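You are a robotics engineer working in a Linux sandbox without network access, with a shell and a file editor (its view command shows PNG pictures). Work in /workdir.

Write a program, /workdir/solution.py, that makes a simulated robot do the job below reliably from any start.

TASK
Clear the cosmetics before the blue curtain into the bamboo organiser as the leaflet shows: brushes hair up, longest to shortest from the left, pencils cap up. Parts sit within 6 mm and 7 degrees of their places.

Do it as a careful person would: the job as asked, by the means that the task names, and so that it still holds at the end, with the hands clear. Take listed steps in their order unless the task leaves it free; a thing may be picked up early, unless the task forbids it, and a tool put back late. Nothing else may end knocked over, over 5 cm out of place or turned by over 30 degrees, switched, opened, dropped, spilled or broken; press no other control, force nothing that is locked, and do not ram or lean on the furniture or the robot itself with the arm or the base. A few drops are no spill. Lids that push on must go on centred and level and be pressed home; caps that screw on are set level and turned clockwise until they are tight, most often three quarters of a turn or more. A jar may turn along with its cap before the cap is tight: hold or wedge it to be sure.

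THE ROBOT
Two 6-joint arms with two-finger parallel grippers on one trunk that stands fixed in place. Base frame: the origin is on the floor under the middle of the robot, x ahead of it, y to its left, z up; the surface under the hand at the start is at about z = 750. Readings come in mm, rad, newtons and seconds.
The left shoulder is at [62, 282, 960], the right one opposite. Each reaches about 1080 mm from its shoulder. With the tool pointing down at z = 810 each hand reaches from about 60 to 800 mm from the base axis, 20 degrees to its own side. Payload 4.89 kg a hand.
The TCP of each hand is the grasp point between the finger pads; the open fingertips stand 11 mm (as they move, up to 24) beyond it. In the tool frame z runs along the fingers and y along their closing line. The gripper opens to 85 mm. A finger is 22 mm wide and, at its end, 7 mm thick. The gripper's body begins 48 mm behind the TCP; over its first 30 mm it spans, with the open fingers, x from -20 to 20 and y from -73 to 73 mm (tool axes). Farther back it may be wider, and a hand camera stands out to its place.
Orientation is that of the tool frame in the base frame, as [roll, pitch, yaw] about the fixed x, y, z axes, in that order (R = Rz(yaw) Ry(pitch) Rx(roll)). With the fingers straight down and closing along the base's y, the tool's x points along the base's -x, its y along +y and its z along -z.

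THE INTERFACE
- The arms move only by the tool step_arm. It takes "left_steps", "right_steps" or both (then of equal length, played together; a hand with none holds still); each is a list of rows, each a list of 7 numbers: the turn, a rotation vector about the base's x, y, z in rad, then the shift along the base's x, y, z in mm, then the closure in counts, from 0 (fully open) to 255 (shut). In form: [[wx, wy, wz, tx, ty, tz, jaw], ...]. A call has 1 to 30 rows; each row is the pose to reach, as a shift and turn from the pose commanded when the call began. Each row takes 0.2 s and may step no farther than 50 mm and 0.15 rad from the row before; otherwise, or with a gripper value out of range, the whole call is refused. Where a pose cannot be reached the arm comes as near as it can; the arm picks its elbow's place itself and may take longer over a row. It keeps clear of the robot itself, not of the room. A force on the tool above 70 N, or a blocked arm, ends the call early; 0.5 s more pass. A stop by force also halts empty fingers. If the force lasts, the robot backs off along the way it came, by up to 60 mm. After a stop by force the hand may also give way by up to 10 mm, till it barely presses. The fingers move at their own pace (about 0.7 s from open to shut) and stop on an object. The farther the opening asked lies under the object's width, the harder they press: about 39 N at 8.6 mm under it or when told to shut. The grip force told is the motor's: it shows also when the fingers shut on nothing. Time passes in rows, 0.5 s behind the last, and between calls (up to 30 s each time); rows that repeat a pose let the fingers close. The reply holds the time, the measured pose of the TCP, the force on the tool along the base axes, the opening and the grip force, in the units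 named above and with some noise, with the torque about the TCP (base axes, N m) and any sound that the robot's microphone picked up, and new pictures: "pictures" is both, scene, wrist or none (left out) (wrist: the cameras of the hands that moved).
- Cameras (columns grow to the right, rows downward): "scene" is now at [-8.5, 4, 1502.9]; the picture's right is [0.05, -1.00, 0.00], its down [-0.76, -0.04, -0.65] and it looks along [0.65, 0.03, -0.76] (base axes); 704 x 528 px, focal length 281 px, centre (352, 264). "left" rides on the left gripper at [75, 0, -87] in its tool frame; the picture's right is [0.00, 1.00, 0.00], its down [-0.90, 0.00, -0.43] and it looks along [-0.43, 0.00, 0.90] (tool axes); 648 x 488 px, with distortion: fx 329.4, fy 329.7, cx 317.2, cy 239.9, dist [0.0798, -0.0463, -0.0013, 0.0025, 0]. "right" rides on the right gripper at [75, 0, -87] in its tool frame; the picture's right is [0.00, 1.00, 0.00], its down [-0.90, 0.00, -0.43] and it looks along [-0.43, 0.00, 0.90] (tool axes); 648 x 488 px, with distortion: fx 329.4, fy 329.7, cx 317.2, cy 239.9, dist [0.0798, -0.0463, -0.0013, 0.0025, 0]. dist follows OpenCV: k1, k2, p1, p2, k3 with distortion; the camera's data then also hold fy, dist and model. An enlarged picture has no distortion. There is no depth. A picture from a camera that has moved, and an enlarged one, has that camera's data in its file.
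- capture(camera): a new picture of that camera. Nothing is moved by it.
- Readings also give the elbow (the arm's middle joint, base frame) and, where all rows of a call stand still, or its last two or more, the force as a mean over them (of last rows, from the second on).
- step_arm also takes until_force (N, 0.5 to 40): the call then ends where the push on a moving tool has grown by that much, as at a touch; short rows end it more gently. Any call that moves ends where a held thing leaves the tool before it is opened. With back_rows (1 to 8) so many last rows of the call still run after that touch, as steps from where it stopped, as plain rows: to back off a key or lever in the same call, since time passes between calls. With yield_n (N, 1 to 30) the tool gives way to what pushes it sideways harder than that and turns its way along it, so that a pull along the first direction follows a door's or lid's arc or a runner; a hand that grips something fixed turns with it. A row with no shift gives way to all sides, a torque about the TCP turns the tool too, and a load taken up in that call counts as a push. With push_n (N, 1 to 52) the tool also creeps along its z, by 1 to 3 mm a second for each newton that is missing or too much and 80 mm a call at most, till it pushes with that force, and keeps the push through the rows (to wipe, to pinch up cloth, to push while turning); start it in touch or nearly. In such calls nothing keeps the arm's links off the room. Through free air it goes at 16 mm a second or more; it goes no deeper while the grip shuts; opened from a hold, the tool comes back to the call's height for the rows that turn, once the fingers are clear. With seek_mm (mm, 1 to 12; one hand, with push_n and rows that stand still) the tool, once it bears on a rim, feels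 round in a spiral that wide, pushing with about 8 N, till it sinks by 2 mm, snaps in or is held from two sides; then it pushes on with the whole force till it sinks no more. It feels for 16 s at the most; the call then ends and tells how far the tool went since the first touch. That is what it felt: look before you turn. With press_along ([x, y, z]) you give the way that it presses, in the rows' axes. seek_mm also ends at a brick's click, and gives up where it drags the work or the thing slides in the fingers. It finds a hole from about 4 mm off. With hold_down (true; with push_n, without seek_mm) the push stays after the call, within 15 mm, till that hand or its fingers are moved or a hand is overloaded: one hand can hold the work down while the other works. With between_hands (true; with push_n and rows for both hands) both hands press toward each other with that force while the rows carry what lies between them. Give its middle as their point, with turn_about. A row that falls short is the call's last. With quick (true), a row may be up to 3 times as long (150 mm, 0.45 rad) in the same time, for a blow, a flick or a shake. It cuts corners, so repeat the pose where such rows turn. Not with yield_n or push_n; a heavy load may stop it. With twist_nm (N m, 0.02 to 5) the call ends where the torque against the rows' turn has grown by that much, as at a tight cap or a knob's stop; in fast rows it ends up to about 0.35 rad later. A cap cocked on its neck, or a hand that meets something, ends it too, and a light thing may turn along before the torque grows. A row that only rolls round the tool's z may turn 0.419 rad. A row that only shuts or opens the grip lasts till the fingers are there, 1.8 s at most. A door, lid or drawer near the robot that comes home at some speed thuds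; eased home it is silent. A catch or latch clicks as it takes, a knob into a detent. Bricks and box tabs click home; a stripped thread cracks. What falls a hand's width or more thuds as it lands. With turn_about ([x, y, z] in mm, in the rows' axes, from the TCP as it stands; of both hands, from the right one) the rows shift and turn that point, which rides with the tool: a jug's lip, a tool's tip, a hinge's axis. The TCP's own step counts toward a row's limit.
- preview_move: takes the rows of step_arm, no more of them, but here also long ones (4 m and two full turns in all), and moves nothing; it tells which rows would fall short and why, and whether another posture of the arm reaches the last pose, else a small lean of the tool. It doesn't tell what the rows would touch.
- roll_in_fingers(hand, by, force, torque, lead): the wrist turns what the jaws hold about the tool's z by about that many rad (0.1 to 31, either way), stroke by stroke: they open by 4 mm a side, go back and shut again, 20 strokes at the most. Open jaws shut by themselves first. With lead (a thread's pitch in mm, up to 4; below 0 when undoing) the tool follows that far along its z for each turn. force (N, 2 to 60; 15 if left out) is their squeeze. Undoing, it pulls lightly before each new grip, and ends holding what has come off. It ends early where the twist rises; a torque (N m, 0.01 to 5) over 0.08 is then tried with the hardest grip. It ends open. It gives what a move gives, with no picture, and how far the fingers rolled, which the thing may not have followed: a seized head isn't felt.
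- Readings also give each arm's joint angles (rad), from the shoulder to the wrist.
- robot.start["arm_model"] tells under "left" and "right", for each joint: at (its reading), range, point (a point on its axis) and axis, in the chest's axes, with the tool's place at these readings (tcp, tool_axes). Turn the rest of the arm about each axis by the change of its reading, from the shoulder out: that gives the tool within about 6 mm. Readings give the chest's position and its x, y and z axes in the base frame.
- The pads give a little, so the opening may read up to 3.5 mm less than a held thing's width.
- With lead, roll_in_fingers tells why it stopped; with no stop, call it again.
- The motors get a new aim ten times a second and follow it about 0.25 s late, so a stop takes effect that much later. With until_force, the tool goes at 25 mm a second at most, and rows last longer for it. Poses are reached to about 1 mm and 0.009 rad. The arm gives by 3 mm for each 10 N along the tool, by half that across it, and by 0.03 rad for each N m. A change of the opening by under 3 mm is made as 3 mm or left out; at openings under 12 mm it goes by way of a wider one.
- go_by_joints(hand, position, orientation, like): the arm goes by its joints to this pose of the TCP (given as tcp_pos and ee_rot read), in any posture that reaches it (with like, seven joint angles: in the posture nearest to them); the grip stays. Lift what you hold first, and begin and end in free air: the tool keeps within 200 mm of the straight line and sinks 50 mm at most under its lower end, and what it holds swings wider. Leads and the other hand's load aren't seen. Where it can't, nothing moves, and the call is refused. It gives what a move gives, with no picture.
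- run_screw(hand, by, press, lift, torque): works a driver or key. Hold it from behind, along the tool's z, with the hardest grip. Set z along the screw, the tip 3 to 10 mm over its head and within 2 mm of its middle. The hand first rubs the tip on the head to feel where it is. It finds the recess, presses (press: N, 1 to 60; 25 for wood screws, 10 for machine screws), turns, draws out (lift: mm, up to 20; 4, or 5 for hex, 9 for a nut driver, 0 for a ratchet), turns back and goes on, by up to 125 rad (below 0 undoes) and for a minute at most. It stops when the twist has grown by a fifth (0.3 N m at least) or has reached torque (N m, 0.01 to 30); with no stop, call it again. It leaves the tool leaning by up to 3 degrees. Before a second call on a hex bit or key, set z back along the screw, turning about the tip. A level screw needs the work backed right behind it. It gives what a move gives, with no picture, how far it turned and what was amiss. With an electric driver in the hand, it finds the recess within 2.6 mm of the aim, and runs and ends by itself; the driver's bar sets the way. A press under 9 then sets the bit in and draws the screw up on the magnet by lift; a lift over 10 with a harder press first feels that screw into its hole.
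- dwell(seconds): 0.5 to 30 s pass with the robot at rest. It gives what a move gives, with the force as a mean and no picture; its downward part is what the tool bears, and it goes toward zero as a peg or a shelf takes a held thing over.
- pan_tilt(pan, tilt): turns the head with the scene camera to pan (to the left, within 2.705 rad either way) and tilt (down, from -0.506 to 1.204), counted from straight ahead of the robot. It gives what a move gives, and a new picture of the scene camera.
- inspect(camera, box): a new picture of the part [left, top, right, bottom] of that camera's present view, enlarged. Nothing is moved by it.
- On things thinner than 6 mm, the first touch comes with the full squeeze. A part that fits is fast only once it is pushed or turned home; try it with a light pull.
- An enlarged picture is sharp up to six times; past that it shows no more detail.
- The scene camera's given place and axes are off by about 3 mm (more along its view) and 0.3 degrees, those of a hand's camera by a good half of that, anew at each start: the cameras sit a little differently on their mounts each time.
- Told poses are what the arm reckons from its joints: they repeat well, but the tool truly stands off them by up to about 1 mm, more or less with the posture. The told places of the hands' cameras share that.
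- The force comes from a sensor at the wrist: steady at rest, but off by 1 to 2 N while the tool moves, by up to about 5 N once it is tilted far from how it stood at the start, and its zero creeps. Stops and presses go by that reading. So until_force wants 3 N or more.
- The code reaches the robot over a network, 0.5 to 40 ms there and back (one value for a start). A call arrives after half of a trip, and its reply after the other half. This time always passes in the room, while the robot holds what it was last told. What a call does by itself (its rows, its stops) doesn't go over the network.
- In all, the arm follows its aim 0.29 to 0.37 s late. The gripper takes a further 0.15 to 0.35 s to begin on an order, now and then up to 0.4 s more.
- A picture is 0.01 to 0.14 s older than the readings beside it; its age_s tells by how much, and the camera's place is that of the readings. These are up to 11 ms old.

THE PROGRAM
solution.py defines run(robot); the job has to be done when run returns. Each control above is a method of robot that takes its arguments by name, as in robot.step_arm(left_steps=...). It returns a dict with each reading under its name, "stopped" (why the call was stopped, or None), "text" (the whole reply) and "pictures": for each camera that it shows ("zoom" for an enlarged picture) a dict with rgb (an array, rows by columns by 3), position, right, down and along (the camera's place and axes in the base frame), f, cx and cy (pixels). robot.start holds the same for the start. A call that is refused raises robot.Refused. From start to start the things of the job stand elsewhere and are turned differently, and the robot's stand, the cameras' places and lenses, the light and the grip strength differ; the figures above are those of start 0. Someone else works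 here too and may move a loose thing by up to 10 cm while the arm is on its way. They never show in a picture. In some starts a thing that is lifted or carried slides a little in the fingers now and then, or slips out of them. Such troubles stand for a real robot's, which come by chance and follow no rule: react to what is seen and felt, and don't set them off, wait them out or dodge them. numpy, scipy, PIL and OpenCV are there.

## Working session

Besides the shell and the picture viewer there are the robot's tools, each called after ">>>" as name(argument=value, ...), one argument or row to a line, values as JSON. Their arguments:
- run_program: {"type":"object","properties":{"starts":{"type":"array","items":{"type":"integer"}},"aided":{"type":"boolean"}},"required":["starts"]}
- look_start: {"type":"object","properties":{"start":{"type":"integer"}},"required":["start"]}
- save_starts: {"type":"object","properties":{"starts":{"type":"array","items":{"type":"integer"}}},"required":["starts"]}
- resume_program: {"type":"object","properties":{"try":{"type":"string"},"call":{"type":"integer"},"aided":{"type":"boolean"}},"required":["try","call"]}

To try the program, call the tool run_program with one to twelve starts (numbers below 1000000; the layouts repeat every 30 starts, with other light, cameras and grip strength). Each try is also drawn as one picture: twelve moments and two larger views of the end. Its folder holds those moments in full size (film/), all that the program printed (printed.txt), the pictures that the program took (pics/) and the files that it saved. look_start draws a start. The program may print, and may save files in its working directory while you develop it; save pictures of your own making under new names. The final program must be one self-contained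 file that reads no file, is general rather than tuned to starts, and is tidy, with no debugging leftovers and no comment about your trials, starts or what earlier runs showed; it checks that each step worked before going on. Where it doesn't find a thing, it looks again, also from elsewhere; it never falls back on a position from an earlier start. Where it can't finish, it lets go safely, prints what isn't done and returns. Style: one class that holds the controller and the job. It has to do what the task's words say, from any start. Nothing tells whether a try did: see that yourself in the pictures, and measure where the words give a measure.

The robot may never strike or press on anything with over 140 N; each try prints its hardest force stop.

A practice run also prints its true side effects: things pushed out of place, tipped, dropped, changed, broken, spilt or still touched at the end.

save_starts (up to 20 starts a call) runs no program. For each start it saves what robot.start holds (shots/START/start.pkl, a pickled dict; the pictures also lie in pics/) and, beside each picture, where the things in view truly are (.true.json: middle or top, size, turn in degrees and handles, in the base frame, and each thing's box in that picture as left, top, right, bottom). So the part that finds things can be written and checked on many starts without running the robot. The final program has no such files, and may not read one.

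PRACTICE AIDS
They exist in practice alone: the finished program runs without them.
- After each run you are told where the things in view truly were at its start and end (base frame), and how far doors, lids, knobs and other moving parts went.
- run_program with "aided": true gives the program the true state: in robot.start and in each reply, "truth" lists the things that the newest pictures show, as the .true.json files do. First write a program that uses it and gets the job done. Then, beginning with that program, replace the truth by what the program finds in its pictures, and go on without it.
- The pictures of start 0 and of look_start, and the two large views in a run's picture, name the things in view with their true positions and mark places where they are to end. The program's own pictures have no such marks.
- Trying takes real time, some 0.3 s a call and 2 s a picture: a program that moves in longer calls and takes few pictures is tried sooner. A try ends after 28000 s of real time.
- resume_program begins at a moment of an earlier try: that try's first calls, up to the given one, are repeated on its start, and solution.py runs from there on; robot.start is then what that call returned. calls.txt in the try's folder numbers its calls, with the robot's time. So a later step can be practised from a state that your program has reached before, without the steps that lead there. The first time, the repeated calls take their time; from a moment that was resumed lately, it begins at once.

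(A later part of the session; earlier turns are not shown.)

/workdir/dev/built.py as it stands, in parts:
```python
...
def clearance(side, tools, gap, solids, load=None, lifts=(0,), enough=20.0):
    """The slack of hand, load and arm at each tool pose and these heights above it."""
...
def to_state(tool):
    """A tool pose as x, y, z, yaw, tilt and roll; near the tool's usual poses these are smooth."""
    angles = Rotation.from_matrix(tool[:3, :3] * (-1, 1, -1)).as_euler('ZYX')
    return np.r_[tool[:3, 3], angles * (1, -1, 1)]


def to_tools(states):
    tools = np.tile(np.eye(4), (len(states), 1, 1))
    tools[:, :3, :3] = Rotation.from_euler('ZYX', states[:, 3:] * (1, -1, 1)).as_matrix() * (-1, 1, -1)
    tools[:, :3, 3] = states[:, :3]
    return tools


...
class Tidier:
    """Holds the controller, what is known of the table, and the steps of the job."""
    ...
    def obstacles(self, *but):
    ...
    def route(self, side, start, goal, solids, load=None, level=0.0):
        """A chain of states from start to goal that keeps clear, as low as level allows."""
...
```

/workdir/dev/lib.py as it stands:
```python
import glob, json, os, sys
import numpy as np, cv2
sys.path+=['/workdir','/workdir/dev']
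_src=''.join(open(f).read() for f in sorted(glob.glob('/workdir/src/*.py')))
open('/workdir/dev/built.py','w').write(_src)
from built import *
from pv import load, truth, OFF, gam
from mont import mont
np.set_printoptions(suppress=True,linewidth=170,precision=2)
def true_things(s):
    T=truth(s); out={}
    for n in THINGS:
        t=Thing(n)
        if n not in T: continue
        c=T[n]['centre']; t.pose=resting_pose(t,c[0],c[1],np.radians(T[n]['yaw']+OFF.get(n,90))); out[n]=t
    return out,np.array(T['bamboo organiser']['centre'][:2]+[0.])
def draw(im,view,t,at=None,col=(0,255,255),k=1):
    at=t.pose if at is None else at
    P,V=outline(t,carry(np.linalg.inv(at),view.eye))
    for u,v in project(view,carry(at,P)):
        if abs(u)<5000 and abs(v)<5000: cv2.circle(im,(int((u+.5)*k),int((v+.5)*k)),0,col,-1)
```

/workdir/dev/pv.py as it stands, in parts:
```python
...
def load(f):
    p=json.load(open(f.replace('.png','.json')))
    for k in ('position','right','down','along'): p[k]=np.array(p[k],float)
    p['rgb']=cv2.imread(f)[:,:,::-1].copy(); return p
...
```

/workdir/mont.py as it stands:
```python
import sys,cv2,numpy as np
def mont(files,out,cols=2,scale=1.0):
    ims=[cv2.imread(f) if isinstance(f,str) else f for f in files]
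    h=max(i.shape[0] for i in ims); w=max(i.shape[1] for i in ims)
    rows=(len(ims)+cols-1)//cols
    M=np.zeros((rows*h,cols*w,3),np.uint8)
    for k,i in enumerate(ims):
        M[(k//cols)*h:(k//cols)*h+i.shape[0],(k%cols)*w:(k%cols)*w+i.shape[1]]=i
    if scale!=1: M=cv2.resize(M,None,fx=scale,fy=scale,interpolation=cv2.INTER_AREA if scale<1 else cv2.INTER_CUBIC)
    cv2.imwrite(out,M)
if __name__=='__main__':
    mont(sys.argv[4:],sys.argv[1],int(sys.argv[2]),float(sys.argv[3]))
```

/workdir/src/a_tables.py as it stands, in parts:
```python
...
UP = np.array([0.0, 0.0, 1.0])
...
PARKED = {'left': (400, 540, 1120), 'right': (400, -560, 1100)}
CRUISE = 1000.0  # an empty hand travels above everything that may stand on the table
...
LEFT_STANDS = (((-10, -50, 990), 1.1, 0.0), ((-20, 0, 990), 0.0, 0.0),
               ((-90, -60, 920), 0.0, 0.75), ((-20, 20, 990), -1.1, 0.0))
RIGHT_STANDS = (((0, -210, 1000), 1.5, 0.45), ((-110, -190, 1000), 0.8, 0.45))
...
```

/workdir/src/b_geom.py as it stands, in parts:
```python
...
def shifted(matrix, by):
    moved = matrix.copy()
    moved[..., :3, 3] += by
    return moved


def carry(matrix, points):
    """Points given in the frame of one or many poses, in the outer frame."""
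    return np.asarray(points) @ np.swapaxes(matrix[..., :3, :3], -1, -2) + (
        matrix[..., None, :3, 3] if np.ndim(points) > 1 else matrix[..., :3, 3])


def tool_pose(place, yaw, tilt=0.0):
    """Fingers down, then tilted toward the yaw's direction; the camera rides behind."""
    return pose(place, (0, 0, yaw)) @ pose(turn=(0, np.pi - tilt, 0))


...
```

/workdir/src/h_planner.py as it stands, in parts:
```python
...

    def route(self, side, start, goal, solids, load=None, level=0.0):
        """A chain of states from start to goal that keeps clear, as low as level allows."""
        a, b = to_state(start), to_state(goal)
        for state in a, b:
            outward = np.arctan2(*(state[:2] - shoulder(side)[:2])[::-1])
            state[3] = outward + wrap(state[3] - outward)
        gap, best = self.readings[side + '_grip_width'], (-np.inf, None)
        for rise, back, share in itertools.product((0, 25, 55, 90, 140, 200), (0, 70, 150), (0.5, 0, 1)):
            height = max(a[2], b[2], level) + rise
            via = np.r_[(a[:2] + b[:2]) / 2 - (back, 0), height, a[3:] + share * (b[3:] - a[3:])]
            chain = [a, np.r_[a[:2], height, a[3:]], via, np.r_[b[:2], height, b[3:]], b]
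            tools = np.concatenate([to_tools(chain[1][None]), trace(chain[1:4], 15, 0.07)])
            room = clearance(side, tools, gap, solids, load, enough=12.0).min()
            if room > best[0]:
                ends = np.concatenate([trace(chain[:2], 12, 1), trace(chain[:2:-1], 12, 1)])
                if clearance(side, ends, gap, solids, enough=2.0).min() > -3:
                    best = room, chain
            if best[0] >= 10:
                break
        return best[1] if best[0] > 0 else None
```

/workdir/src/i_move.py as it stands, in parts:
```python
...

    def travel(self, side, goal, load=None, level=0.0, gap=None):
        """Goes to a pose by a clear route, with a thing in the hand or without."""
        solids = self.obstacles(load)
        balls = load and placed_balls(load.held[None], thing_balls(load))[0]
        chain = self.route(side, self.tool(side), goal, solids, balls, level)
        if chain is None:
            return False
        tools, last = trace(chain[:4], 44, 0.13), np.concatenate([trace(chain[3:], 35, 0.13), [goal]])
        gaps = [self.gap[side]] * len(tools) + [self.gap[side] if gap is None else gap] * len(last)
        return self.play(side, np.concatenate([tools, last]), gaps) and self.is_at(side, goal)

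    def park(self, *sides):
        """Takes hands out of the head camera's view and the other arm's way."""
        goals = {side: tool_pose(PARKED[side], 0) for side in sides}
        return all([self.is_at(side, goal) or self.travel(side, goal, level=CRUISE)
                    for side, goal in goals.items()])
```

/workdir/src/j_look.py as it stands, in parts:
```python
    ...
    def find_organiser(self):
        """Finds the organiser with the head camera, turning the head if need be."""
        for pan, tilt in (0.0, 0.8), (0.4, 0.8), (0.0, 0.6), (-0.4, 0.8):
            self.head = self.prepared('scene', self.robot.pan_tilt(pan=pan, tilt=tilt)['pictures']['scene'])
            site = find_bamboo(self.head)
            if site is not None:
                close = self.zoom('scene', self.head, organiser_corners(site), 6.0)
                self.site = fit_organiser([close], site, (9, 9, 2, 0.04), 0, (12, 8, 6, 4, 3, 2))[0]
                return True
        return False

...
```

>>> run_program(
  starts=[30,34,35,36,38,39,41,44,47,50,57,58],
)

```text
start 30: the program ran to its end; ended at 32 s after 25 calls; force stops 0; side effects: none; picture: runs/015_start30/film.png
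truly, at the start (base frame, mm): bamboo organiser middle [562.0, 365.0, 783.0], turned -90.0 degrees; face cream jar middle [696.0, -70.0, 770.0], turned -70.0 degrees; cleansing balm jar middle [698.0, -144.0, 767.0], turned -90.0 degrees; face powder jar middle [676.0, -216.0, 769.0], turned -100.0 degrees; foundation bottle middle [692.0, -18.0, 777.0], turned -84.0 degrees; toner bottle middle [516.0, -398.0, 827.0], turned 160.0 degrees; lotion pump bottle middle [722.0, -418.0, 822.0], turned 101.0 degrees; lip balm middle [599.0, 35.0, 757.0], turned -174.0 degrees; eyeliner pen middle [518.0, -132.0, 754.0], turned -31.0 degrees; eyebrow pencil middle [634.0, 165.0, 755.0], turned 65.0 degrees; lip liner middle [527.0, -12.0, 754.0], turned 178.0 degrees; powder brush middle [601.0, -117.0, 757.0], turned 91.0 degrees; eyeliner brush middle [604.0, 83.0, 753.0], turned -37.0 degrees; eyebrow brush middle [649.0, 19.0, 756.0], turned -85.0 degrees; blush brush middle [665.0, -321.0, 757.0], turned 165.0 degrees; lip brush middle [595.0, -267.0, 753.0], turned 153.0 degrees
truly, at the end (base frame, mm): bamboo organiser middle [562.0, 365.0, 783.0], turned -90.0 degrees; face cream jar middle [696.0, -70.0, 770.0], turned -70.0 degrees; cleansing balm jar middle [698.0, -144.0, 767.0], turned -90.0 degrees; face powder jar middle [676.0, -216.0, 769.0], turned -100.0 degrees; foundation bottle middle [692.0, -18.0, 777.0], turned -84.0 degrees; toner bottle middle [516.0, -398.0, 827.0], turned 160.0 degrees; lotion pump bottle middle [722.0, -418.0, 822.0], turned 101.0 degrees; lip balm middle [599.0, 35.0, 757.0], turned -174.0 degrees; eyeliner pen middle [518.0, -132.0, 754.0], turned -31.0 degrees; eyebrow pencil middle [634.0, 165.0, 755.0], turned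 65.0 degrees; lip liner middle [527.0, -12.0, 754.0], turned 178.0 degrees; powder brush middle [601.0, -117.0, 757.0], turned 91.0 degrees; eyeliner brush middle [604.0, 83.0, 753.0], turned -37.0 degrees; eyebrow brush middle [649.0, 19.0, 756.0], turned -85.0 degrees; blush brush middle [665.0, -321.0, 757.0], turned 165.0 degrees; lip brush middle [595.0, -267.0, 753.0], turned 153.0 degrees
True [561.2 365.4  -4.4] [array([-1.8, -3.9, -0. ,  1.9, -1. , -5.3]), array([ 0.9, -3.9,  4.4,  3.4,  2.6, -4.1]), array([-1.1,  0.7, -1.3,  2.5, -3.6, -4.5])]
missing []
no look eyebrow pencil
no look eyeliner brush
no look lip balm
no look lip liner
no look foundation bottle
no look eyeliner pen
no look cleansing balm jar
no look lotion pump bottle
31.4

start 34: the program ran to its end; ended at 62 s after 52 calls; force stops 0; side effects: none; picture: runs/015_start34/film.png
truly, at the start (base frame, mm): bamboo organiser middle [612.0, 265.0, 783.0], turned -90.0 degrees; face cream jar middle [745.0, -170.0, 770.0], turned -70.0 degrees; cleansing balm jar middle [748.0, -244.0, 767.0], turned -90.0 degrees; face powder jar middle [726.0, -316.0, 769.0], turned -100.0 degrees; foundation bottle middle [742.0, -118.0, 777.0], turned -84.0 degrees; toner bottle middle [570.0, -468.0, 827.0], turned -139.0 degrees; lotion pump bottle middle [743.0, -480.0, 822.0], turned -71.0 degrees; lip balm middle [549.0, -18.0, 757.0], turned 152.0 degrees; eyeliner pen middle [569.0, -261.0, 754.0], turned -33.0 degrees; eyebrow pencil middle [682.0, 62.0, 755.0], turned 58.0 degrees; lip liner middle [621.0, -110.0, 754.0], turned -173.0 degrees; powder brush middle [643.0, -210.0, 757.0], turned 110.0 degrees; eyeliner brush middle [654.0, -17.0, 753.0], turned -37.0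 degrees; eyebrow brush middle [699.0, -81.0, 756.0], turned -85.0 degrees; blush brush middle [731.0, -384.0, 757.0], turned 159.0 degrees; lip brush middle [579.0, -364.0, 753.0], turned 169.0 degrees
truly, at the end (base frame, mm): bamboo organiser middle [612.0, 265.0, 783.0], turned -90.0 degrees; face cream jar middle [745.0, -170.0, 770.0], turned -70.0 degrees; cleansing balm jar middle [748.0, -244.0, 767.0], turned -90.0 degrees; face powder jar middle [726.0, -316.0, 769.0], turned -100.0 degrees; foundation bottle middle [742.0, -118.0, 777.0], turned -84.0 degrees; toner bottle middle [570.0, -468.0, 827.0], turned -139.0 degrees; lotion pump bottle middle [743.0, -480.0, 822.0], turned -71.0 degrees; lip balm middle [549.0, -18.0, 757.0], turned 152.0 degrees; eyeliner pen middle [569.0, -261.0, 754.0], turned -33.0 degrees; eyebrow pencil middle [682.0, 62.0, 755.0], turned 58.0 degrees; lip liner middle [621.0, -110.0, 754.0], turned -173.0 degrees; powder brush middle [643.0, -210.0, 757.0], turned 110.0 degrees; eyeliner brush middle [654.0, -17.0, 753.0], turned -37.0 degrees; eyebrow brush middle [699.0, -81.0, 756.0], turned -85.0 degrees; blush brush middle [731.0, -384.0, 757.0], turned 159.0 degrees; lip brush middle [579.0, -364.0, 753.0], turned 169.0 degrees
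True [611.5 264.8  -2.4] [array([-0.5, -1.1,  0.1,  2.8, -3.3,  0.5]), array([ 1.2, -2.1,  3.9,  3.4, -0.7,  0.8]), array([-0.7,  3.4, -3.8,  2.7,  2.2, -1.3])]
missing []
no look lotion pump bottle
61.5

start 35: the program ran to its end; ended at 59 s after 50 calls; force stops 0; side effects: none; picture: runs/015_start35/film.png
truly, at the start (base frame, mm): bamboo organiser middle [662.0, 315.0, 783.0], turned -90.0 degrees; face cream jar middle [795.0, -120.0, 770.0], turned -70.0 degrees; cleansing balm jar middle [798.0, -194.0, 767.0], turned -90.0 degrees; face powder jar middle [706.0, -444.0, 769.0], turned 108.0 degrees; foundation bottle middle [792.0, -68.0, 777.0], turned -84.0 degrees; toner bottle middle [845.0, -487.0, 827.0], turned -83.0 degrees; lotion pump bottle middle [831.0, -389.0, 822.0], turned -90.0 degrees; lip balm middle [699.0, -15.0, 757.0], turned -174.0 degrees; eyeliner pen middle [607.0, -199.0, 754.0], turned -19.0 degrees; eyebrow pencil middle [732.0, 112.0, 755.0], turned 58.0 degrees; lip liner middle [671.0, -55.0, 754.0], turned 178.0 degrees; powder brush middle [686.0, -171.0, 757.0], turned 114.0 degrees; eyeliner brush middle [704.0, 33.0, 753.0], turned -37.0 degrees; eyebrow brush middle [749.0, -31.0, 756.0], turned -85.0 degrees; blush brush middle [781.0, -329.0, 757.0], turned 160.0 degrees; lip brush middle [686.0, -338.0, 753.0], turned 173.0 degrees
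truly, at the end (base frame, mm): bamboo organiser middle [662.0, 315.0, 783.0], turned -90.0 degrees; face cream jar middle [795.0, -120.0, 770.0], turned -70.0 degrees; cleansing balm jar middle [798.0, -194.0, 767.0], turned -90.0 degrees; face powder jar middle [706.0, -444.0, 769.0], turned 108.0 degrees; foundation bottle middle [792.0, -68.0, 777.0], turned -84.0 degrees; toner bottle middle [845.0, -487.0, 827.0], turned -83.0 degrees; lotion pump bottle middle [831.0, -389.0, 822.0], turned -90.0 degrees; lip balm middle [699.0, -15.0, 757.0], turned -174.0 degrees; eyeliner pen middle [607.0, -199.0, 754.0], turned -19.0 degrees; eyebrow pencil middle [732.0, 112.0, 755.0], turned 58.0 degrees; lip liner middle [671.0, -55.0, 754.0], turned 178.0 degrees; powder brush middle [686.0, -171.0, 757.0], turned 114.0 degrees; eyeliner brush middle [704.0, 33.0, 753.0], turned -37.0 degrees; eyebrow brush middle [749.0, -31.0, 756.0], turned -85.0 degrees; blush brush middle [781.0, -329.0, 757.0], turned 160.0 degrees; lip brush middle [686.0, -338.0, 753.0], turned 173.0 degrees
True [662.6 314.5  -1.2] [array([-0.9, -1. , -0. ,  2.6, -1.6,  1.1]), array([2.5, 1.5, 3.5, 2.3, 2.1, 1.1]), array([-2.9,  2.4,  1.2,  4.1,  1.2,  0.7])]
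missing []
no look lotion pump bottle
59.0

start 36: the program ran to its end; ended at 72 s after 52 calls; force stops 0; side effects: none; picture: runs/015_start36/film.png
truly, at the start (base frame, mm): bamboo organiser middle [712.0, 415.0, 783.0], turned -90.0 degrees; face cream jar middle [846.0, -20.0, 770.0], turned -70.0 degrees; cleansing balm jar middle [848.0, -94.0, 767.0], turned -90.0 degrees; face powder jar middle [826.0, -166.0, 769.0], turned -100.0 degrees; foundation bottle middle [842.0, 32.0, 777.0], turned -84.0 degrees; toner bottle middle [818.0, -329.0, 827.0], turned 110.0 degrees; lotion pump bottle middle [690.0, -311.0, 822.0], turned 72.0 degrees; lip balm middle [653.0, 169.0, 757.0], turned -159.0 degrees; eyeliner pen middle [659.0, -122.0, 754.0], turned -25.0 degrees; eyebrow pencil middle [851.0, 229.0, 755.0], turned 86.0 degrees; lip liner middle [685.0, 41.0, 754.0], turned 179.0 degrees; powder brush middle [739.0, -75.0, 757.0], turned 113.0 degrees; eyeliner brush middle [754.0, 133.0, 753.0], turned -37.0 degrees; eyebrow brush middle [799.0, 69.0, 756.0], turned -85.0 degrees; blush brush middle [831.0, -229.0, 757.0], turned 160.0 degrees; lip brush middle [761.0, -226.0, 753.0], turned 153.0 degrees
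truly, at the end (base frame, mm): bamboo organiser middle [712.0, 415.0, 783.0], turned -90.0 degrees; face cream jar middle [846.0, -20.0, 770.0], turned -70.0 degrees; cleansing balm jar middle [848.0, -94.0, 767.0], turned -90.0 degrees; face powder jar middle [826.0, -166.0, 769.0], turned -100.0 degrees; foundation bottle middle [842.0, 32.0, 777.0], turned -84.0 degrees; toner bottle middle [818.0, -329.0, 827.0], turned 110.0 degrees; lotion pump bottle middle [690.0, -311.0, 822.0], turned 72.0 degrees; lip balm middle [653.0, 169.0, 757.0], turned -159.0 degrees; eyeliner pen middle [659.0, -122.0, 754.0], turned -25.0 degrees; lip liner middle [685.0, 41.0, 754.0], turned 179.0 degrees; powder brush middle [739.0, -75.0, 757.0], turned 113.0 degrees; eyeliner brush middle [754.0, 133.0, 753.0], turned -37.0 degrees; eyebrow brush middle [799.0, 69.0, 756.0], turned -85.0 degrees; blush brush middle [831.0, -229.0, 757.0], turned 160.0 degrees; lip brush middle [761.0, -226.0, 753.0], turned 153.0 degrees; eyeshadow brush middle [839.0, 140.0, 755.0], turned 175.0 degrees
True [712.  414.6   2.7] [array([ 0.6,  0.7, -3.8,  1.3,  0.2,  1.9]), array([ 1.8,  2. , -5.8,  1.5,  1.3, -0.7]), array([-2. ,  1.6, -4.7, -2.6,  6.3,  1. ])]
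missing []
71.7

start 38: the program ran to its end; ended at 59 s after 45 calls; force stops 0; side effects: none; picture: runs/015_start38/film.png
truly, at the start (base frame, mm): bamboo organiser middle [612.0, 365.0, 783.0], turned -90.0 degrees; face cream jar middle [746.0, -70.0, 770.0], turned -70.0 degrees; cleansing balm jar middle [748.0, -144.0, 767.0], turned -90.0 degrees; face powder jar middle [726.0, -216.0, 769.0], turned -100.0 degrees; foundation bottle middle [742.0, -18.0, 777.0], turned -84.0 degrees; toner bottle middle [566.0, -374.0, 827.0], turned 80.0 degrees; lotion pump bottle middle [759.0, -376.0, 822.0], turned -113.0 degrees; lip balm middle [577.0, 52.0, 757.0], turned -174.0 degrees; eyeliner pen middle [588.0, -130.0, 754.0], turned -19.0 degrees; eyebrow pencil middle [682.0, 162.0, 755.0], turned 58.0 degrees; lip liner middle [621.0, -10.0, 754.0], turned -173.0 degrees; powder brush middle [668.0, -101.0, 757.0], turned 120.0 degrees; eyeliner brush middle [654.0, 83.0, 753.0], turned -37.0 degrees; eyebrow brush middle [699.0, 19.0, 756.0], turned -85.0 degrees; blush brush middle [731.0, -279.0, 757.0], turned 160.0 degrees; lip brush middle [590.0, -279.0, 753.0], turned 179.0 degrees
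truly, at the end (base frame, mm): bamboo organiser middle [612.0, 365.0, 783.0], turned -90.0 degrees; face cream jar middle [746.0, -70.0, 770.0], turned -70.0 degrees; cleansing balm jar middle [748.0, -144.0, 767.0], turned -90.0 degrees; face powder jar middle [726.0, -216.0, 769.0], turned -100.0 degrees; foundation bottle middle [742.0, -18.0, 777.0], turned -84.0 degrees; toner bottle middle [566.0, -374.0, 827.0], turned 80.0 degrees; lotion pump bottle middle [759.0, -376.0, 822.0], turned -113.0 degrees; lip balm middle [577.0, 52.0, 757.0], turned -174.0 degrees; eyeliner pen middle [588.0, -130.0, 754.0], turned -19.0 degrees; eyebrow pencil middle [682.0, 162.0, 755.0], turned 58.0 degrees; lip liner middle [621.0, -10.0, 754.0], turned -173.0 degrees; powder brush middle [668.0, -101.0, 757.0], turned 120.0 degrees; eyeliner brush middle [654.0, 83.0, 753.0], turned -37.0 degrees; eyebrow brush middle [699.0, 19.0, 756.0], turned -85.0 degrees; blush brush middle [731.0, -279.0, 757.0], turned 160.0 degrees; lip brush middle [590.0, -279.0, 753.0], turned 179.0 degrees
True [611.3 367.3  -2.1] [array([ 1.1, -0.2, -0.1,  0.2, -1.4, -2.4]), array([ 1.7,  0.5, -0.2,  6.7, -1.3, -1.9]), array([-4.5,  2.5, -3.6,  2.1,  0.2, -2.4])]
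missing ['eyeliner pen']
no look lotion pump bottle
59.2

start 39: the program ran to its end; ended at 71 s after 53 calls; force stops 0; side effects: none; picture: runs/015_start39/film.png
truly, at the start (base frame, mm): bamboo organiser middle [662.0, 465.0, 783.0], turned -90.0 degrees; face cream jar middle [773.0, -5.0, 770.0], turned -87.0 degrees; cleansing balm jar middle [669.0, -288.0, 767.0], turned 83.0 degrees; face powder jar middle [776.0, -116.0, 769.0], turned -100.0 degrees; foundation bottle middle [809.0, 77.0, 777.0], turned -75.0 degrees; toner bottle middle [838.0, -359.0, 827.0], turned -92.0 degrees; lotion pump bottle middle [831.0, -239.0, 822.0], turned -90.0 degrees; lip balm middle [626.0, 157.0, 757.0], turned -150.0 degrees; eyeliner pen middle [631.0, -82.0, 754.0], turned -32.0 degrees; eyebrow pencil middle [767.0, 264.0, 755.0], turned 62.0 degrees; lip liner middle [635.0, 95.0, 754.0], turned 178.0 degrees; powder brush middle [697.0, -16.0, 757.0], turned 110.0 degrees; eyeliner brush middle [704.0, 183.0, 753.0], turned -37.0 degrees; eyebrow brush middle [749.0, 119.0, 756.0], turned -85.0 degrees; blush brush middle [781.0, -179.0, 757.0], turned 160.0 degrees; lip brush middle [703.0, -172.0, 753.0], turned 157.0 degrees
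truly, at the end (base frame, mm): bamboo organiser middle [662.0, 465.0, 783.0], turned -90.0 degrees; face cream jar middle [773.0, -5.0, 770.0], turned -87.0 degrees; cleansing balm jar middle [669.0, -288.0, 767.0], turned 83.0 degrees; face powder jar middle [776.0, -116.0, 769.0], turned -100.0 degrees; foundation bottle middle [809.0, 77.0, 777.0], turned -75.0 degrees; toner bottle middle [838.0, -359.0, 827.0], turned -92.0 degrees; lotion pump bottle middle [831.0, -239.0, 822.0], turned -90.0 degrees; lip balm middle [626.0, 157.0, 757.0], turned -150.0 degrees; eyeliner pen middle [631.0, -82.0, 754.0], turned -32.0 degrees; eyebrow pencil middle [767.0, 264.0, 755.0], turned 62.0 degrees; lip liner middle [635.0, 95.0, 754.0], turned 178.0 degrees; powder brush middle [697.0, -16.0, 757.0], turned 110.0 degrees; eyeliner brush middle [704.0, 183.0, 753.0], turned -37.0 degrees; eyebrow brush middle [749.0, 119.0, 756.0], turned -85.0 degrees; blush brush middle [781.0, -179.0, 757.0], turned 160.0 degrees; lip brush middle [703.0, -172.0, 753.0], turned 157.0 degrees
True [661.3 464.5  -2.9] [array([-0.5, -0.8,  4.4,  1.4,  0.6, -2.5]), array([-0.6, -1.9,  1.1, -4.2,  0.6, -1.8]), array([ -1. ,   4.5, -11.3,  -0.2,   0.7,  -5.2])]
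missing ['cleansing balm jar']
71.2

start 41: the program ran to its end; ended at 61 s after 48 calls; force stops 0; side effects: none; picture: runs/015_start41/film.png
truly, at the start (base frame, mm): bamboo organiser middle [612.0, 315.0, 783.0], turned -90.0 degrees; face cream jar middle [768.0, -124.0, 770.0], turned -79.0 degrees; cleansing balm jar middle [759.0, -197.0, 767.0], turned -99.0 degrees; face powder jar middle [560.0, -452.0, 769.0], turned 148.0 degrees; foundation bottle middle [742.0, -67.0, 777.0], turned -84.0 degrees; toner bottle middle [690.0, -458.0, 827.0], turned 169.0 degrees; lotion pump bottle middle [781.0, -388.0, 822.0], turned -90.0 degrees; lip balm middle [615.0, -14.0, 757.0], turned 179.0 degrees; eyeliner pen middle [571.0, -157.0, 754.0], turned -59.0 degrees; eyebrow pencil middle [682.0, 112.0, 755.0], turned 58.0 degrees; lip liner middle [594.0, -55.0, 754.0], turned 180.0 degrees; powder brush middle [656.0, -154.0, 757.0], turned 119.0 degrees; eyeliner brush middle [654.0, 33.0, 753.0], turned -37.0 degrees; eyebrow brush middle [699.0, -31.0, 756.0], turned -85.0 degrees; blush brush middle [711.0, -309.0, 757.0], turned 158.0 degrees; lip brush middle [594.0, -325.0, 753.0], turned 130.0 degrees
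truly, at the end (base frame, mm): bamboo organiser middle [612.0, 315.0, 783.0], turned -90.0 degrees; face cream jar middle [768.0, -124.0, 770.0], turned -79.0 degrees; cleansing balm jar middle [759.0, -197.0, 767.0], turned -99.0 degrees; face powder jar middle [560.0, -452.0, 769.0], turned 148.0 degrees; foundation bottle middle [742.0, -67.0, 777.0], turned -84.0 degrees; toner bottle middle [690.0, -458.0, 827.0], turned 169.0 degrees; lotion pump bottle middle [781.0, -388.0, 822.0], turned -90.0 degrees; lip balm middle [615.0, -14.0, 757.0], turned 179.0 degrees; eyeliner pen middle [571.0, -157.0, 754.0], turned -59.0 degrees; eyebrow pencil middle [682.0, 112.0, 755.0], turned 58.0 degrees; lip liner middle [594.0, -55.0, 754.0], turned 180.0 degrees; powder brush middle [656.0, -154.0, 757.0], turned 119.0 degrees; eyeliner brush middle [654.0, 33.0, 753.0], turned -37.0 degrees; eyebrow brush middle [699.0, -31.0, 756.0], turned -85.0 degrees; blush brush middle [711.0, -309.0, 757.0], turned 158.0 degrees; lip brush middle [594.0, -325.0, 753.0], turned 130.0 degrees
True [613.2 315.1  -1.8] [array([ 1.2, -0.1, -0.7,  3.7,  0.1, -0.2]), array([ 0.4, -0.3,  3.5,  0.2,  0.2,  1.5]), array([-3.1,  2.9,  0.1,  6.1,  2.8,  0.8])]
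missing []
no look lotion pump bottle
61.3

start 44: the program ran to its end; ended at 62 s after 52 calls; force stops 0; side effects: none; picture: runs/015_start44/film.png
truly, at the start (base frame, mm): bamboo organiser middle [612.0, 315.0, 783.0], turned -90.0 degrees; face cream jar middle [745.0, -120.0, 770.0], turned -70.0 degrees; cleansing balm jar middle [748.0, -194.0, 767.0], turned -90.0 degrees; face powder jar middle [726.0, -266.0, 769.0], turned -100.0 degrees; foundation bottle middle [742.0, -68.0, 777.0], turned -84.0 degrees; toner bottle middle [777.0, -412.0, 827.0], turned -102.0 degrees; lotion pump bottle middle [548.0, -447.0, 822.0], turned 10.0 degrees; lip balm middle [565.0, 16.0, 757.0], turned -176.0 degrees; eyeliner pen middle [565.0, -155.0, 754.0], turned -30.0 degrees; eyebrow pencil middle [704.0, 116.0, 755.0], turned 83.0 degrees; lip liner middle [621.0, -60.0, 754.0], turned -173.0 degrees; powder brush middle [668.0, -151.0, 757.0], turned 120.0 degrees; eyeliner brush middle [654.0, 33.0, 753.0], turned -43.0 degrees; eyebrow brush middle [699.0, -31.0, 756.0], turned -85.0 degrees; blush brush middle [731.0, -329.0, 757.0], turned 160.0 degrees; lip brush middle [637.0, -320.0, 753.0], turned 162.0 degrees
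truly, at the end (base frame, mm): bamboo organiser middle [612.0, 315.0, 783.0], turned -90.0 degrees; face cream jar middle [745.0, -120.0, 770.0], turned -70.0 degrees; cleansing balm jar middle [748.0, -194.0, 767.0], turned -90.0 degrees; face powder jar middle [726.0, -266.0, 769.0], turned -100.0 degrees; foundation bottle middle [742.0, -68.0, 777.0], turned -84.0 degrees; toner bottle middle [777.0, -412.0, 827.0], turned -102.0 degrees; lotion pump bottle middle [548.0, -447.0, 822.0], turned 10.0 degrees; lip balm middle [565.0, 16.0, 757.0], turned -176.0 degrees; eyeliner pen middle [565.0, -155.0, 754.0], turned -30.0 degrees; eyebrow pencil middle [704.0, 116.0, 755.0], turned 83.0 degrees; lip liner middle [621.0, -60.0, 754.0], turned -173.0 degrees; powder brush middle [668.0, -151.0, 757.0], turned 120.0 degrees; eyeliner brush middle [654.0, 33.0, 753.0], turned -43.0 degrees; eyebrow brush middle [699.0, -31.0, 756.0], turned -85.0 degrees; blush brush middle [731.0, -329.0, 757.0], turned 160.0 degrees; lip brush middle [637.0, -320.0, 753.0], turned 162.0 degrees
True [612.3 314.7  -2.8] [array([-1. , -2.9,  5.3,  1.9, -3. , -0.3]), array([-1.4, -1.7,  6. ,  4.3, -1.2, -2. ]), array([-3. ,  5.3, -5.1,  4.9,  2.1, -0.7])]
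missing []
no look lotion pump bottle
61.6

start 47: the program ran to its end; ended at 66 s after 52 calls; force stops 0; side effects: none; picture: runs/015_start47/film.png
truly, at the start (base frame, mm): bamboo organiser middle [662.0, 465.0, 783.0], turned -90.0 degrees; face cream jar middle [796.0, 30.0, 770.0], turned -70.0 degrees; cleansing balm jar middle [798.0, -44.0, 767.0], turned -90.0 degrees; face powder jar middle [776.0, -116.0, 769.0], turned -100.0 degrees; foundation bottle middle [792.0, 82.0, 777.0], turned -84.0 degrees; toner bottle middle [699.0, -269.0, 827.0], turned 27.0 degrees; lotion pump bottle middle [821.0, -286.0, 822.0], turned -74.0 degrees; lip balm middle [699.0, 135.0, 757.0], turned -174.0 degrees; eyeliner pen middle [601.0, -20.0, 754.0], turned -38.0 degrees; eyebrow pencil middle [745.0, 264.0, 755.0], turned 63.0 degrees; lip liner middle [671.0, 90.0, 754.0], turned -173.0 degrees; powder brush middle [687.0, -20.0, 757.0], turned 113.0 degrees; eyeliner brush middle [704.0, 183.0, 753.0], turned -37.0 degrees; eyebrow brush middle [749.0, 119.0, 756.0], turned -85.0 degrees; blush brush middle [781.0, -179.0, 757.0], turned 160.0 degrees; lip brush middle [704.0, -174.0, 753.0], turned 161.0 degrees
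truly, at the end (base frame, mm): bamboo organiser middle [662.0, 465.0, 783.0], turned -90.0 degrees; face cream jar middle [796.0, 30.0, 770.0], turned -70.0 degrees; cleansing balm jar middle [798.0, -44.0, 767.0], turned -90.0 degrees; face powder jar middle [776.0, -116.0, 769.0], turned -100.0 degrees; foundation bottle middle [792.0, 82.0, 777.0], turned -84.0 degrees; toner bottle middle [699.0, -269.0, 827.0], turned 27.0 degrees; lotion pump bottle middle [821.0, -286.0, 822.0], turned -74.0 degrees; lip balm middle [699.0, 135.0, 757.0], turned -174.0 degrees; eyeliner pen middle [601.0, -20.0, 754.0], turned -38.0 degrees; eyebrow pencil middle [745.0, 264.0, 755.0], turned 63.0 degrees; lip liner middle [671.0, 90.0, 754.0], turned -173.0 degrees; powder brush middle [687.0, -20.0, 757.0], turned 113.0 degrees; eyeliner brush middle [704.0, 183.0, 753.0], turned -37.0 degrees; eyebrow brush middle [749.0, 119.0, 756.0], turned -85.0 degrees; blush brush middle [781.0, -179.0, 757.0], turned 160.0 degrees; lip brush middle [704.0, -174.0, 753.0], turned 161.0 degrees
True [660.5 465.2  -1.3] [array([-2.1, -1.7,  3.9,  2.4,  1.2,  1.9]), array([-0.7, -1.5,  1.5, -2.3, -1.4,  1.1]), array([-1. ,  3.6, -7.6,  0.4,  4.1, -0.2])]
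missing ['lotion pump bottle']
65.9

start 50: the program ran to its end; ended at 60 s after 47 calls; force stops 0; side effects: none; picture: runs/015_start50/film.png
truly, at the start (base frame, mm): bamboo organiser middle [562.0, 365.0, 783.0], turned -90.0 degrees; face cream jar middle [696.0, -70.0, 770.0], turned -70.0 degrees; cleansing balm jar middle [698.0, -144.0, 767.0], turned -90.0 degrees; face powder jar middle [676.0, -216.0, 769.0], turned -100.0 degrees; foundation bottle middle [692.0, -18.0, 777.0], turned -84.0 degrees; toner bottle middle [719.0, -374.0, 827.0], turned -53.0 degrees; lotion pump bottle middle [569.0, -383.0, 822.0], turned 158.0 degrees; lip balm middle [599.0, 35.0, 757.0], turned -174.0 degrees; eyeliner pen middle [567.0, -169.0, 754.0], turned -18.0 degrees; eyebrow pencil middle [665.0, 161.0, 755.0], turned 82.0 degrees; lip liner middle [553.0, -12.0, 754.0], turned -176.0 degrees; powder brush middle [618.0, -101.0, 757.0], turned 120.0 degrees; eyeliner brush middle [604.0, 83.0, 753.0], turned -37.0 degrees; eyebrow brush middle [649.0, 19.0, 756.0], turned -85.0 degrees; blush brush middle [664.0, -274.0, 757.0], turned 165.0 degrees; lip brush middle [554.0, -285.0, 753.0], turned 153.0 degrees
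truly, at the end (base frame, mm): bamboo organiser middle [562.0, 365.0, 783.0], turned -90.0 degrees; face cream jar middle [696.0, -70.0, 770.0], turned -70.0 degrees; cleansing balm jar middle [698.0, -144.0, 767.0], turned -90.0 degrees; face powder jar middle [676.0, -216.0, 769.0], turned -100.0 degrees; foundation bottle middle [692.0, -18.0, 777.0], turned -84.0 degrees; toner bottle middle [719.0, -374.0, 827.0], turned -53.0 degrees; lotion pump bottle middle [569.0, -383.0, 822.0], turned 158.0 degrees; lip balm middle [599.0, 35.0, 757.0], turned -174.0 degrees; eyeliner pen middle [567.0, -169.0, 754.0], turned -18.0 degrees; lip liner middle [553.0, -12.0, 754.0], turned -176.0 degrees; powder brush middle [618.0, -101.0, 757.0], turned 120.0 degrees; eyebrow brush middle [649.0, 19.0, 756.0], turned -85.0 degrees; blush brush middle [664.0, -274.0, 757.0], turned 165.0 degrees; lip brush middle [554.0, -285.0, 753.0], turned 153.0 degrees; eyeshadow brush middle [642.0, 85.0, 755.0], turned 157.0 degrees; lotion pump middle [568.0, -385.0, 907.0], slid to -0.0 (shut 0.0, open 9.0)
truly, parts that move: lotion pump slides from 0 (shut) to 9 (open) mm: -0 at the start, -0 to -0 on the way, -0 at the end
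True [561.7 365.5  -5.8] [array([ 0.9, -1.6,  2.4,  2.1, -0.3, -1.1]), array([ 1.8, -3.9, -1.6,  5.1, -1.9,  1.8]), array([-3.3,  1. ,  1.1,  3.5, -0.4, -1.7])]
missing ['eyeliner pen']
60.0

start 57: the program ran to its end; ended at 60 s after 49 calls; force stops 0; side effects: none; picture: runs/015_start57/film.png
truly, at the start (base frame, mm): bamboo organiser middle [512.0, 415.0, 783.0], turned -90.0 degrees; face cream jar middle [645.0, -20.0, 770.0], turned -70.0 degrees; cleansing balm jar middle [648.0, -94.0, 767.0], turned -90.0 degrees; face powder jar middle [626.0, -166.0, 769.0], turned -100.0 degrees; foundation bottle middle [699.0, -17.0, 777.0], turned -93.0 degrees; toner bottle middle [682.0, -315.0, 827.0], turned 116.0 degrees; lotion pump bottle middle [451.0, -315.0, 822.0], turned -174.0 degrees; lip balm middle [475.0, 95.0, 757.0], turned -167.0 degrees; eyeliner pen middle [455.0, -125.0, 754.0], turned -24.0 degrees; eyebrow pencil middle [582.0, 212.0, 755.0], turned 58.0 degrees; lip liner middle [510.0, 41.0, 754.0], turned 180.0 degrees; powder brush middle [549.0, -68.0, 757.0], turned 101.0 degrees; eyeliner brush middle [554.0, 133.0, 753.0], turned -37.0 degrees; eyebrow brush middle [599.0, 69.0, 756.0], turned -85.0 degrees; blush brush middle [619.0, -204.0, 757.0], turned 180.0 degrees; lip brush middle [568.0, -271.0, 753.0], turned 144.0 degrees
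truly, at the end (base frame, mm): bamboo organiser middle [512.0, 415.0, 783.0], turned -90.0 degrees; face cream jar middle [645.0, -20.0, 770.0], turned -70.0 degrees; cleansing balm jar middle [648.0, -94.0, 767.0], turned -90.0 degrees; face powder jar middle [626.0, -166.0, 769.0], turned -100.0 degrees; foundation bottle middle [699.0, -17.0, 777.0], turned -93.0 degrees; toner bottle middle [682.0, -315.0, 827.0], turned 116.0 degrees; lotion pump bottle middle [451.0, -315.0, 822.0], turned -174.0 degrees; eyeliner pen middle [455.0, -125.0, 754.0], turned -24.0 degrees; lip liner middle [510.0, 41.0, 754.0], turned 180.0 degrees; powder brush middle [549.0, -68.0, 757.0], turned 101.0 degrees; eyeliner brush middle [554.0, 133.0, 753.0], turned -37.0 degrees; eyebrow brush middle [599.0, 69.0, 756.0], turned -85.0 degrees; blush brush middle [619.0, -204.0, 757.0], turned 180.0 degrees; lip brush middle [568.0, -271.0, 753.0], turned 144.0 degrees; eyeshadow brush middle [592.0, 135.0, 755.0], turned 157.0 degrees; lotion pump middle [452.0, -317.0, 907.0], slid to -0.0 (shut 0.0, open 9.0)
truly, parts that move: lotion pump slides from 0 (shut) to 9 (open) mm: -0 at the start, -0 to -0 on the way, -0 at the end
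True [512.1 414.6  -2.9] [array([-0.6, -0.4,  6.7, -0.2,  0.8,  0.6]), array([ 2.5, -1.6,  2.6,  3.4, -1.3,  2.4]), array([-2.3,  3.4, -7.2, -2.6,  5.2,  3. ])]
missing ['foundation bottle']
59.9

start 58: the program ran to its end; ended at 69 s after 51 calls; force stops 0; side effects: none; picture: runs/015_start58/film.png
truly, at the start (base frame, mm): bamboo organiser middle [712.0, 315.0, 783.0], turned -90.0 degrees; face cream jar middle [633.0, 86.0, 770.0], turned 11.0 degrees; cleansing balm jar middle [859.0, -176.0, 767.0], turned -83.0 degrees; face powder jar middle [777.0, -443.0, 769.0], turned -75.0 degrees; foundation bottle middle [884.0, -86.0, 777.0], turned -60.0 degrees; toner bottle middle [885.0, -478.0, 827.0], turned -108.0 degrees; lotion pump bottle middle [881.0, -388.0, 822.0], turned -90.0 degrees; lip balm middle [749.0, -15.0, 757.0], turned -174.0 degrees; eyeliner pen middle [666.0, -126.0, 754.0], turned -17.0 degrees; eyebrow pencil middle [816.0, 116.0, 755.0], turned 72.0 degrees; lip liner middle [721.0, -60.0, 754.0], turned -173.0 degrees; powder brush middle [753.0, -162.0, 757.0], turned 110.0 degrees; eyeliner brush middle [754.0, 33.0, 753.0], turned -37.0 degrees; eyebrow brush middle [799.0, -31.0, 756.0], turned -85.0 degrees; blush brush middle [833.0, -329.0, 757.0], turned 161.0 degrees; lip brush middle [763.0, -332.0, 753.0], turned 158.0 degrees
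truly, at the end (base frame, mm): bamboo organiser middle [712.0, 315.0, 783.0], turned -90.0 degrees; face cream jar middle [633.0, 86.0, 770.0], turned 11.0 degrees; cleansing balm jar middle [859.0, -176.0, 767.0], turned -83.0 degrees; face powder jar middle [777.0, -443.0, 769.0], turned -75.0 degrees; foundation bottle middle [884.0, -86.0, 777.0], turned -60.0 degrees; toner bottle middle [885.0, -478.0, 827.0], turned -108.0 degrees; lotion pump bottle middle [881.0, -388.0, 822.0], turned -90.0 degrees; lip balm middle [749.0, -15.0, 757.0], turned -174.0 degrees; eyeliner pen middle [666.0, -126.0, 754.0], turned -17.0 degrees; eyebrow pencil middle [816.0, 116.0, 755.0], turned 72.0 degrees; lip liner middle [721.0, -60.0, 754.0], turned -173.0 degrees; powder brush middle [753.0, -162.0, 757.0], turned 110.0 degrees; eyeliner brush middle [754.0, 33.0, 753.0], turned -37.0 degrees; eyebrow brush middle [799.0, -31.0, 756.0], turned -85.0 degrees; blush brush middle [833.0, -329.0, 757.0], turned 161.0 degrees; lip brush middle [763.0, -332.0, 753.0], turned 158.0 degrees
True [711.7 314.6   0.3] [array([-0.5, -1.1,  1.6,  2.2,  0.9, -0.6]), array([-1.2,  0.9, -3.1,  4. , -4.1, -0.1]), array([-1.4,  3.6, -0.9,  6.2,  4.7, -4. ])]
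missing ['eyeliner brush', 'toner bottle']
68.7
```

```bash
cd /workdir && sed -i 's/(9, 9, 2, 0.04)/(9, 9, 0, 0.04)/' src/j_look.py && cat runs/015_start30/calls.txt | tail -12 | tr '\n' ';'; cat > dev/r1.py <<'E'
from lib import *
import pickle
def job(run):
    D=pickle.load(open(run+'/d.pkl','rb'))
    class R: start={'left_grip_width':85.,'right_grip_width':85.}
    j=Tidier(R); j.home,j.site,j.mount=D['home'],D['site'],D['mount']
    for t in j.things: t.pose=D['poses'][t.name]
    return j,D
if __name__=='__main__':
    j,D=job('runs/015_start30')
    for place,yaw,tilt in RIGHT_STANDS:
        a=tool_pose(carry(j.site,place),yaw,tilt); b=tool_pose(PARKED['right'],0)
        print(clearance('right',np.array([a,b]),85,j.obstacles()), j.route('right',a,b,j.obstacles(),None,1000), j.route('right',b,a,j.obstacles(),None,1000) is None)
    j,D=job('runs/015_start34'); n,h,a=D['looks'][-1]; b=tool_pose(PARKED[h],0); print(n,h,to_state(a))
    print(clearance(h,np.array([a,shifted(a,120*UP),b]),85,j.obstacles()), j.route(h,a,b,j.obstacles(),None,1000))
E
python3 dev/r1.py
```

```text
14 18.1 s inspect;15 23.4 s step_arm;16 23.4 s capture;17 23.4 s inspect;18 25.9 s step_arm;19 25.9 s capture;20 26.0 s inspect;21 31.4 s step_arm;22 31.5 s inspect;23 31.6 s inspect;24 31.6 s inspect;25 31.6 s inspect;[20. 20.] [array([562.2 , 155.45, 995.62,   1.5 ,   0.45,  -0.  ]), array([ 562.2 ,  155.45, 1100.  ,    1.5 ,    0.45,   -0.  ]), array([ 481.1 , -202.27, 1100.  ,    0.75,    0.23,   -0.  ]), array([ 400., -560., 1100.,    0.,   -0.,    0.]), array([ 400., -560., 1100.,    0.,   -0.,    0.])] False
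[20. 20.] [array([452.1 , 174.91, 995.62,   0.8 ,   0.45,   0.  ]), array([ 452.1 ,  174.91, 1100.  ,    0.8 ,    0.45,    0.  ]), array([ 426.05, -192.55, 1100.  ,    0.4 ,    0.23,    0.  ]), array([ 400., -560., 1100.,    0.,   -0.,    0.]), array([ 400., -560., 1100.,    0.,   -0.,    0.])] False
cleansing balm jar left [ 674.1  -173.9  1000.4    -0.38   -0.      0.  ]
[ 20. -99.  20.] None
```

```bash
cd /workdir && cat runs/015_start30/calls.txt | head -14 | tr '\n' ';'; python3 - <<'E'
p='/workdir/src/h_planner.py'; s=open(p).read()
old=s[s.index("            height = max(a[2], b[2], level)"):s.index("            tools = np.concatenate([to_tools(chain[1]")]
new='''            over_a, over_b = (np.r_[end[:2], max(end[2], level + rise), end[3:]] for end in (a, b))
            via = np.r_[(over_a + over_b)[:3] / 2 - (back, 0, 0), a[3:] + share * (b[3:] - a[3:])]
            chain = [a, over_a, via, over_b, b]
'''
s=s.replace(old,new).replace("load=None, level=0.0):","load=None, level=CRUISE):")
open(p,'w').write(s)
p='/workdir/src/i_move.py'; s=open(p).read()
s=s.replace("load=None, level=0.0, gap=None","load=None, level=CRUISE, gap=None").replace(", level=CRUISE)\n",")\n")
open(p,'w').write(s)
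p='/workdir/src/j_look.py'; s=open(p).read()
s=s.replace(", level=CRUISE)",")")
open(p,'w').write(s)
E
cat > dev/r2.py <<'E'
from r1 import *
j,D=job('runs/015_start30')
for t in j.things: t.pose=None
prev=tool_pose(PARKED['left'],0)
for place,yaw,tilt in LEFT_STANDS:
    a=tool_pose(carry(j.site,place),yaw,tilt); b=tool_pose(PARKED['left'],0)
    print(clearance('left',np.array([a,b]),85,j.obstacles()), j.route('left',prev,a,j.obstacles()) is not None, j.route('left',a,b,j.obstacles()) is not None); prev=a
E
python3 dev/r2.py
```

```text
1 3.1 s step_arm;2 6.1 s step_arm;3 7.2 s pan_tilt;4 7.3 s inspect;5 11.1 s step_arm;6 11.1 s capture;7 11.2 s inspect;8 14.4 s step_arm;9 14.5 s capture;10 14.5 s inspect;11 17.4 s step_arm;12 17.4 s capture;13 17.5 s inspect;14 18.1 s inspect;[20. 20.] True True
[20. 20.] True True
[-99.  20.] False False
[20. 20.] False True
```

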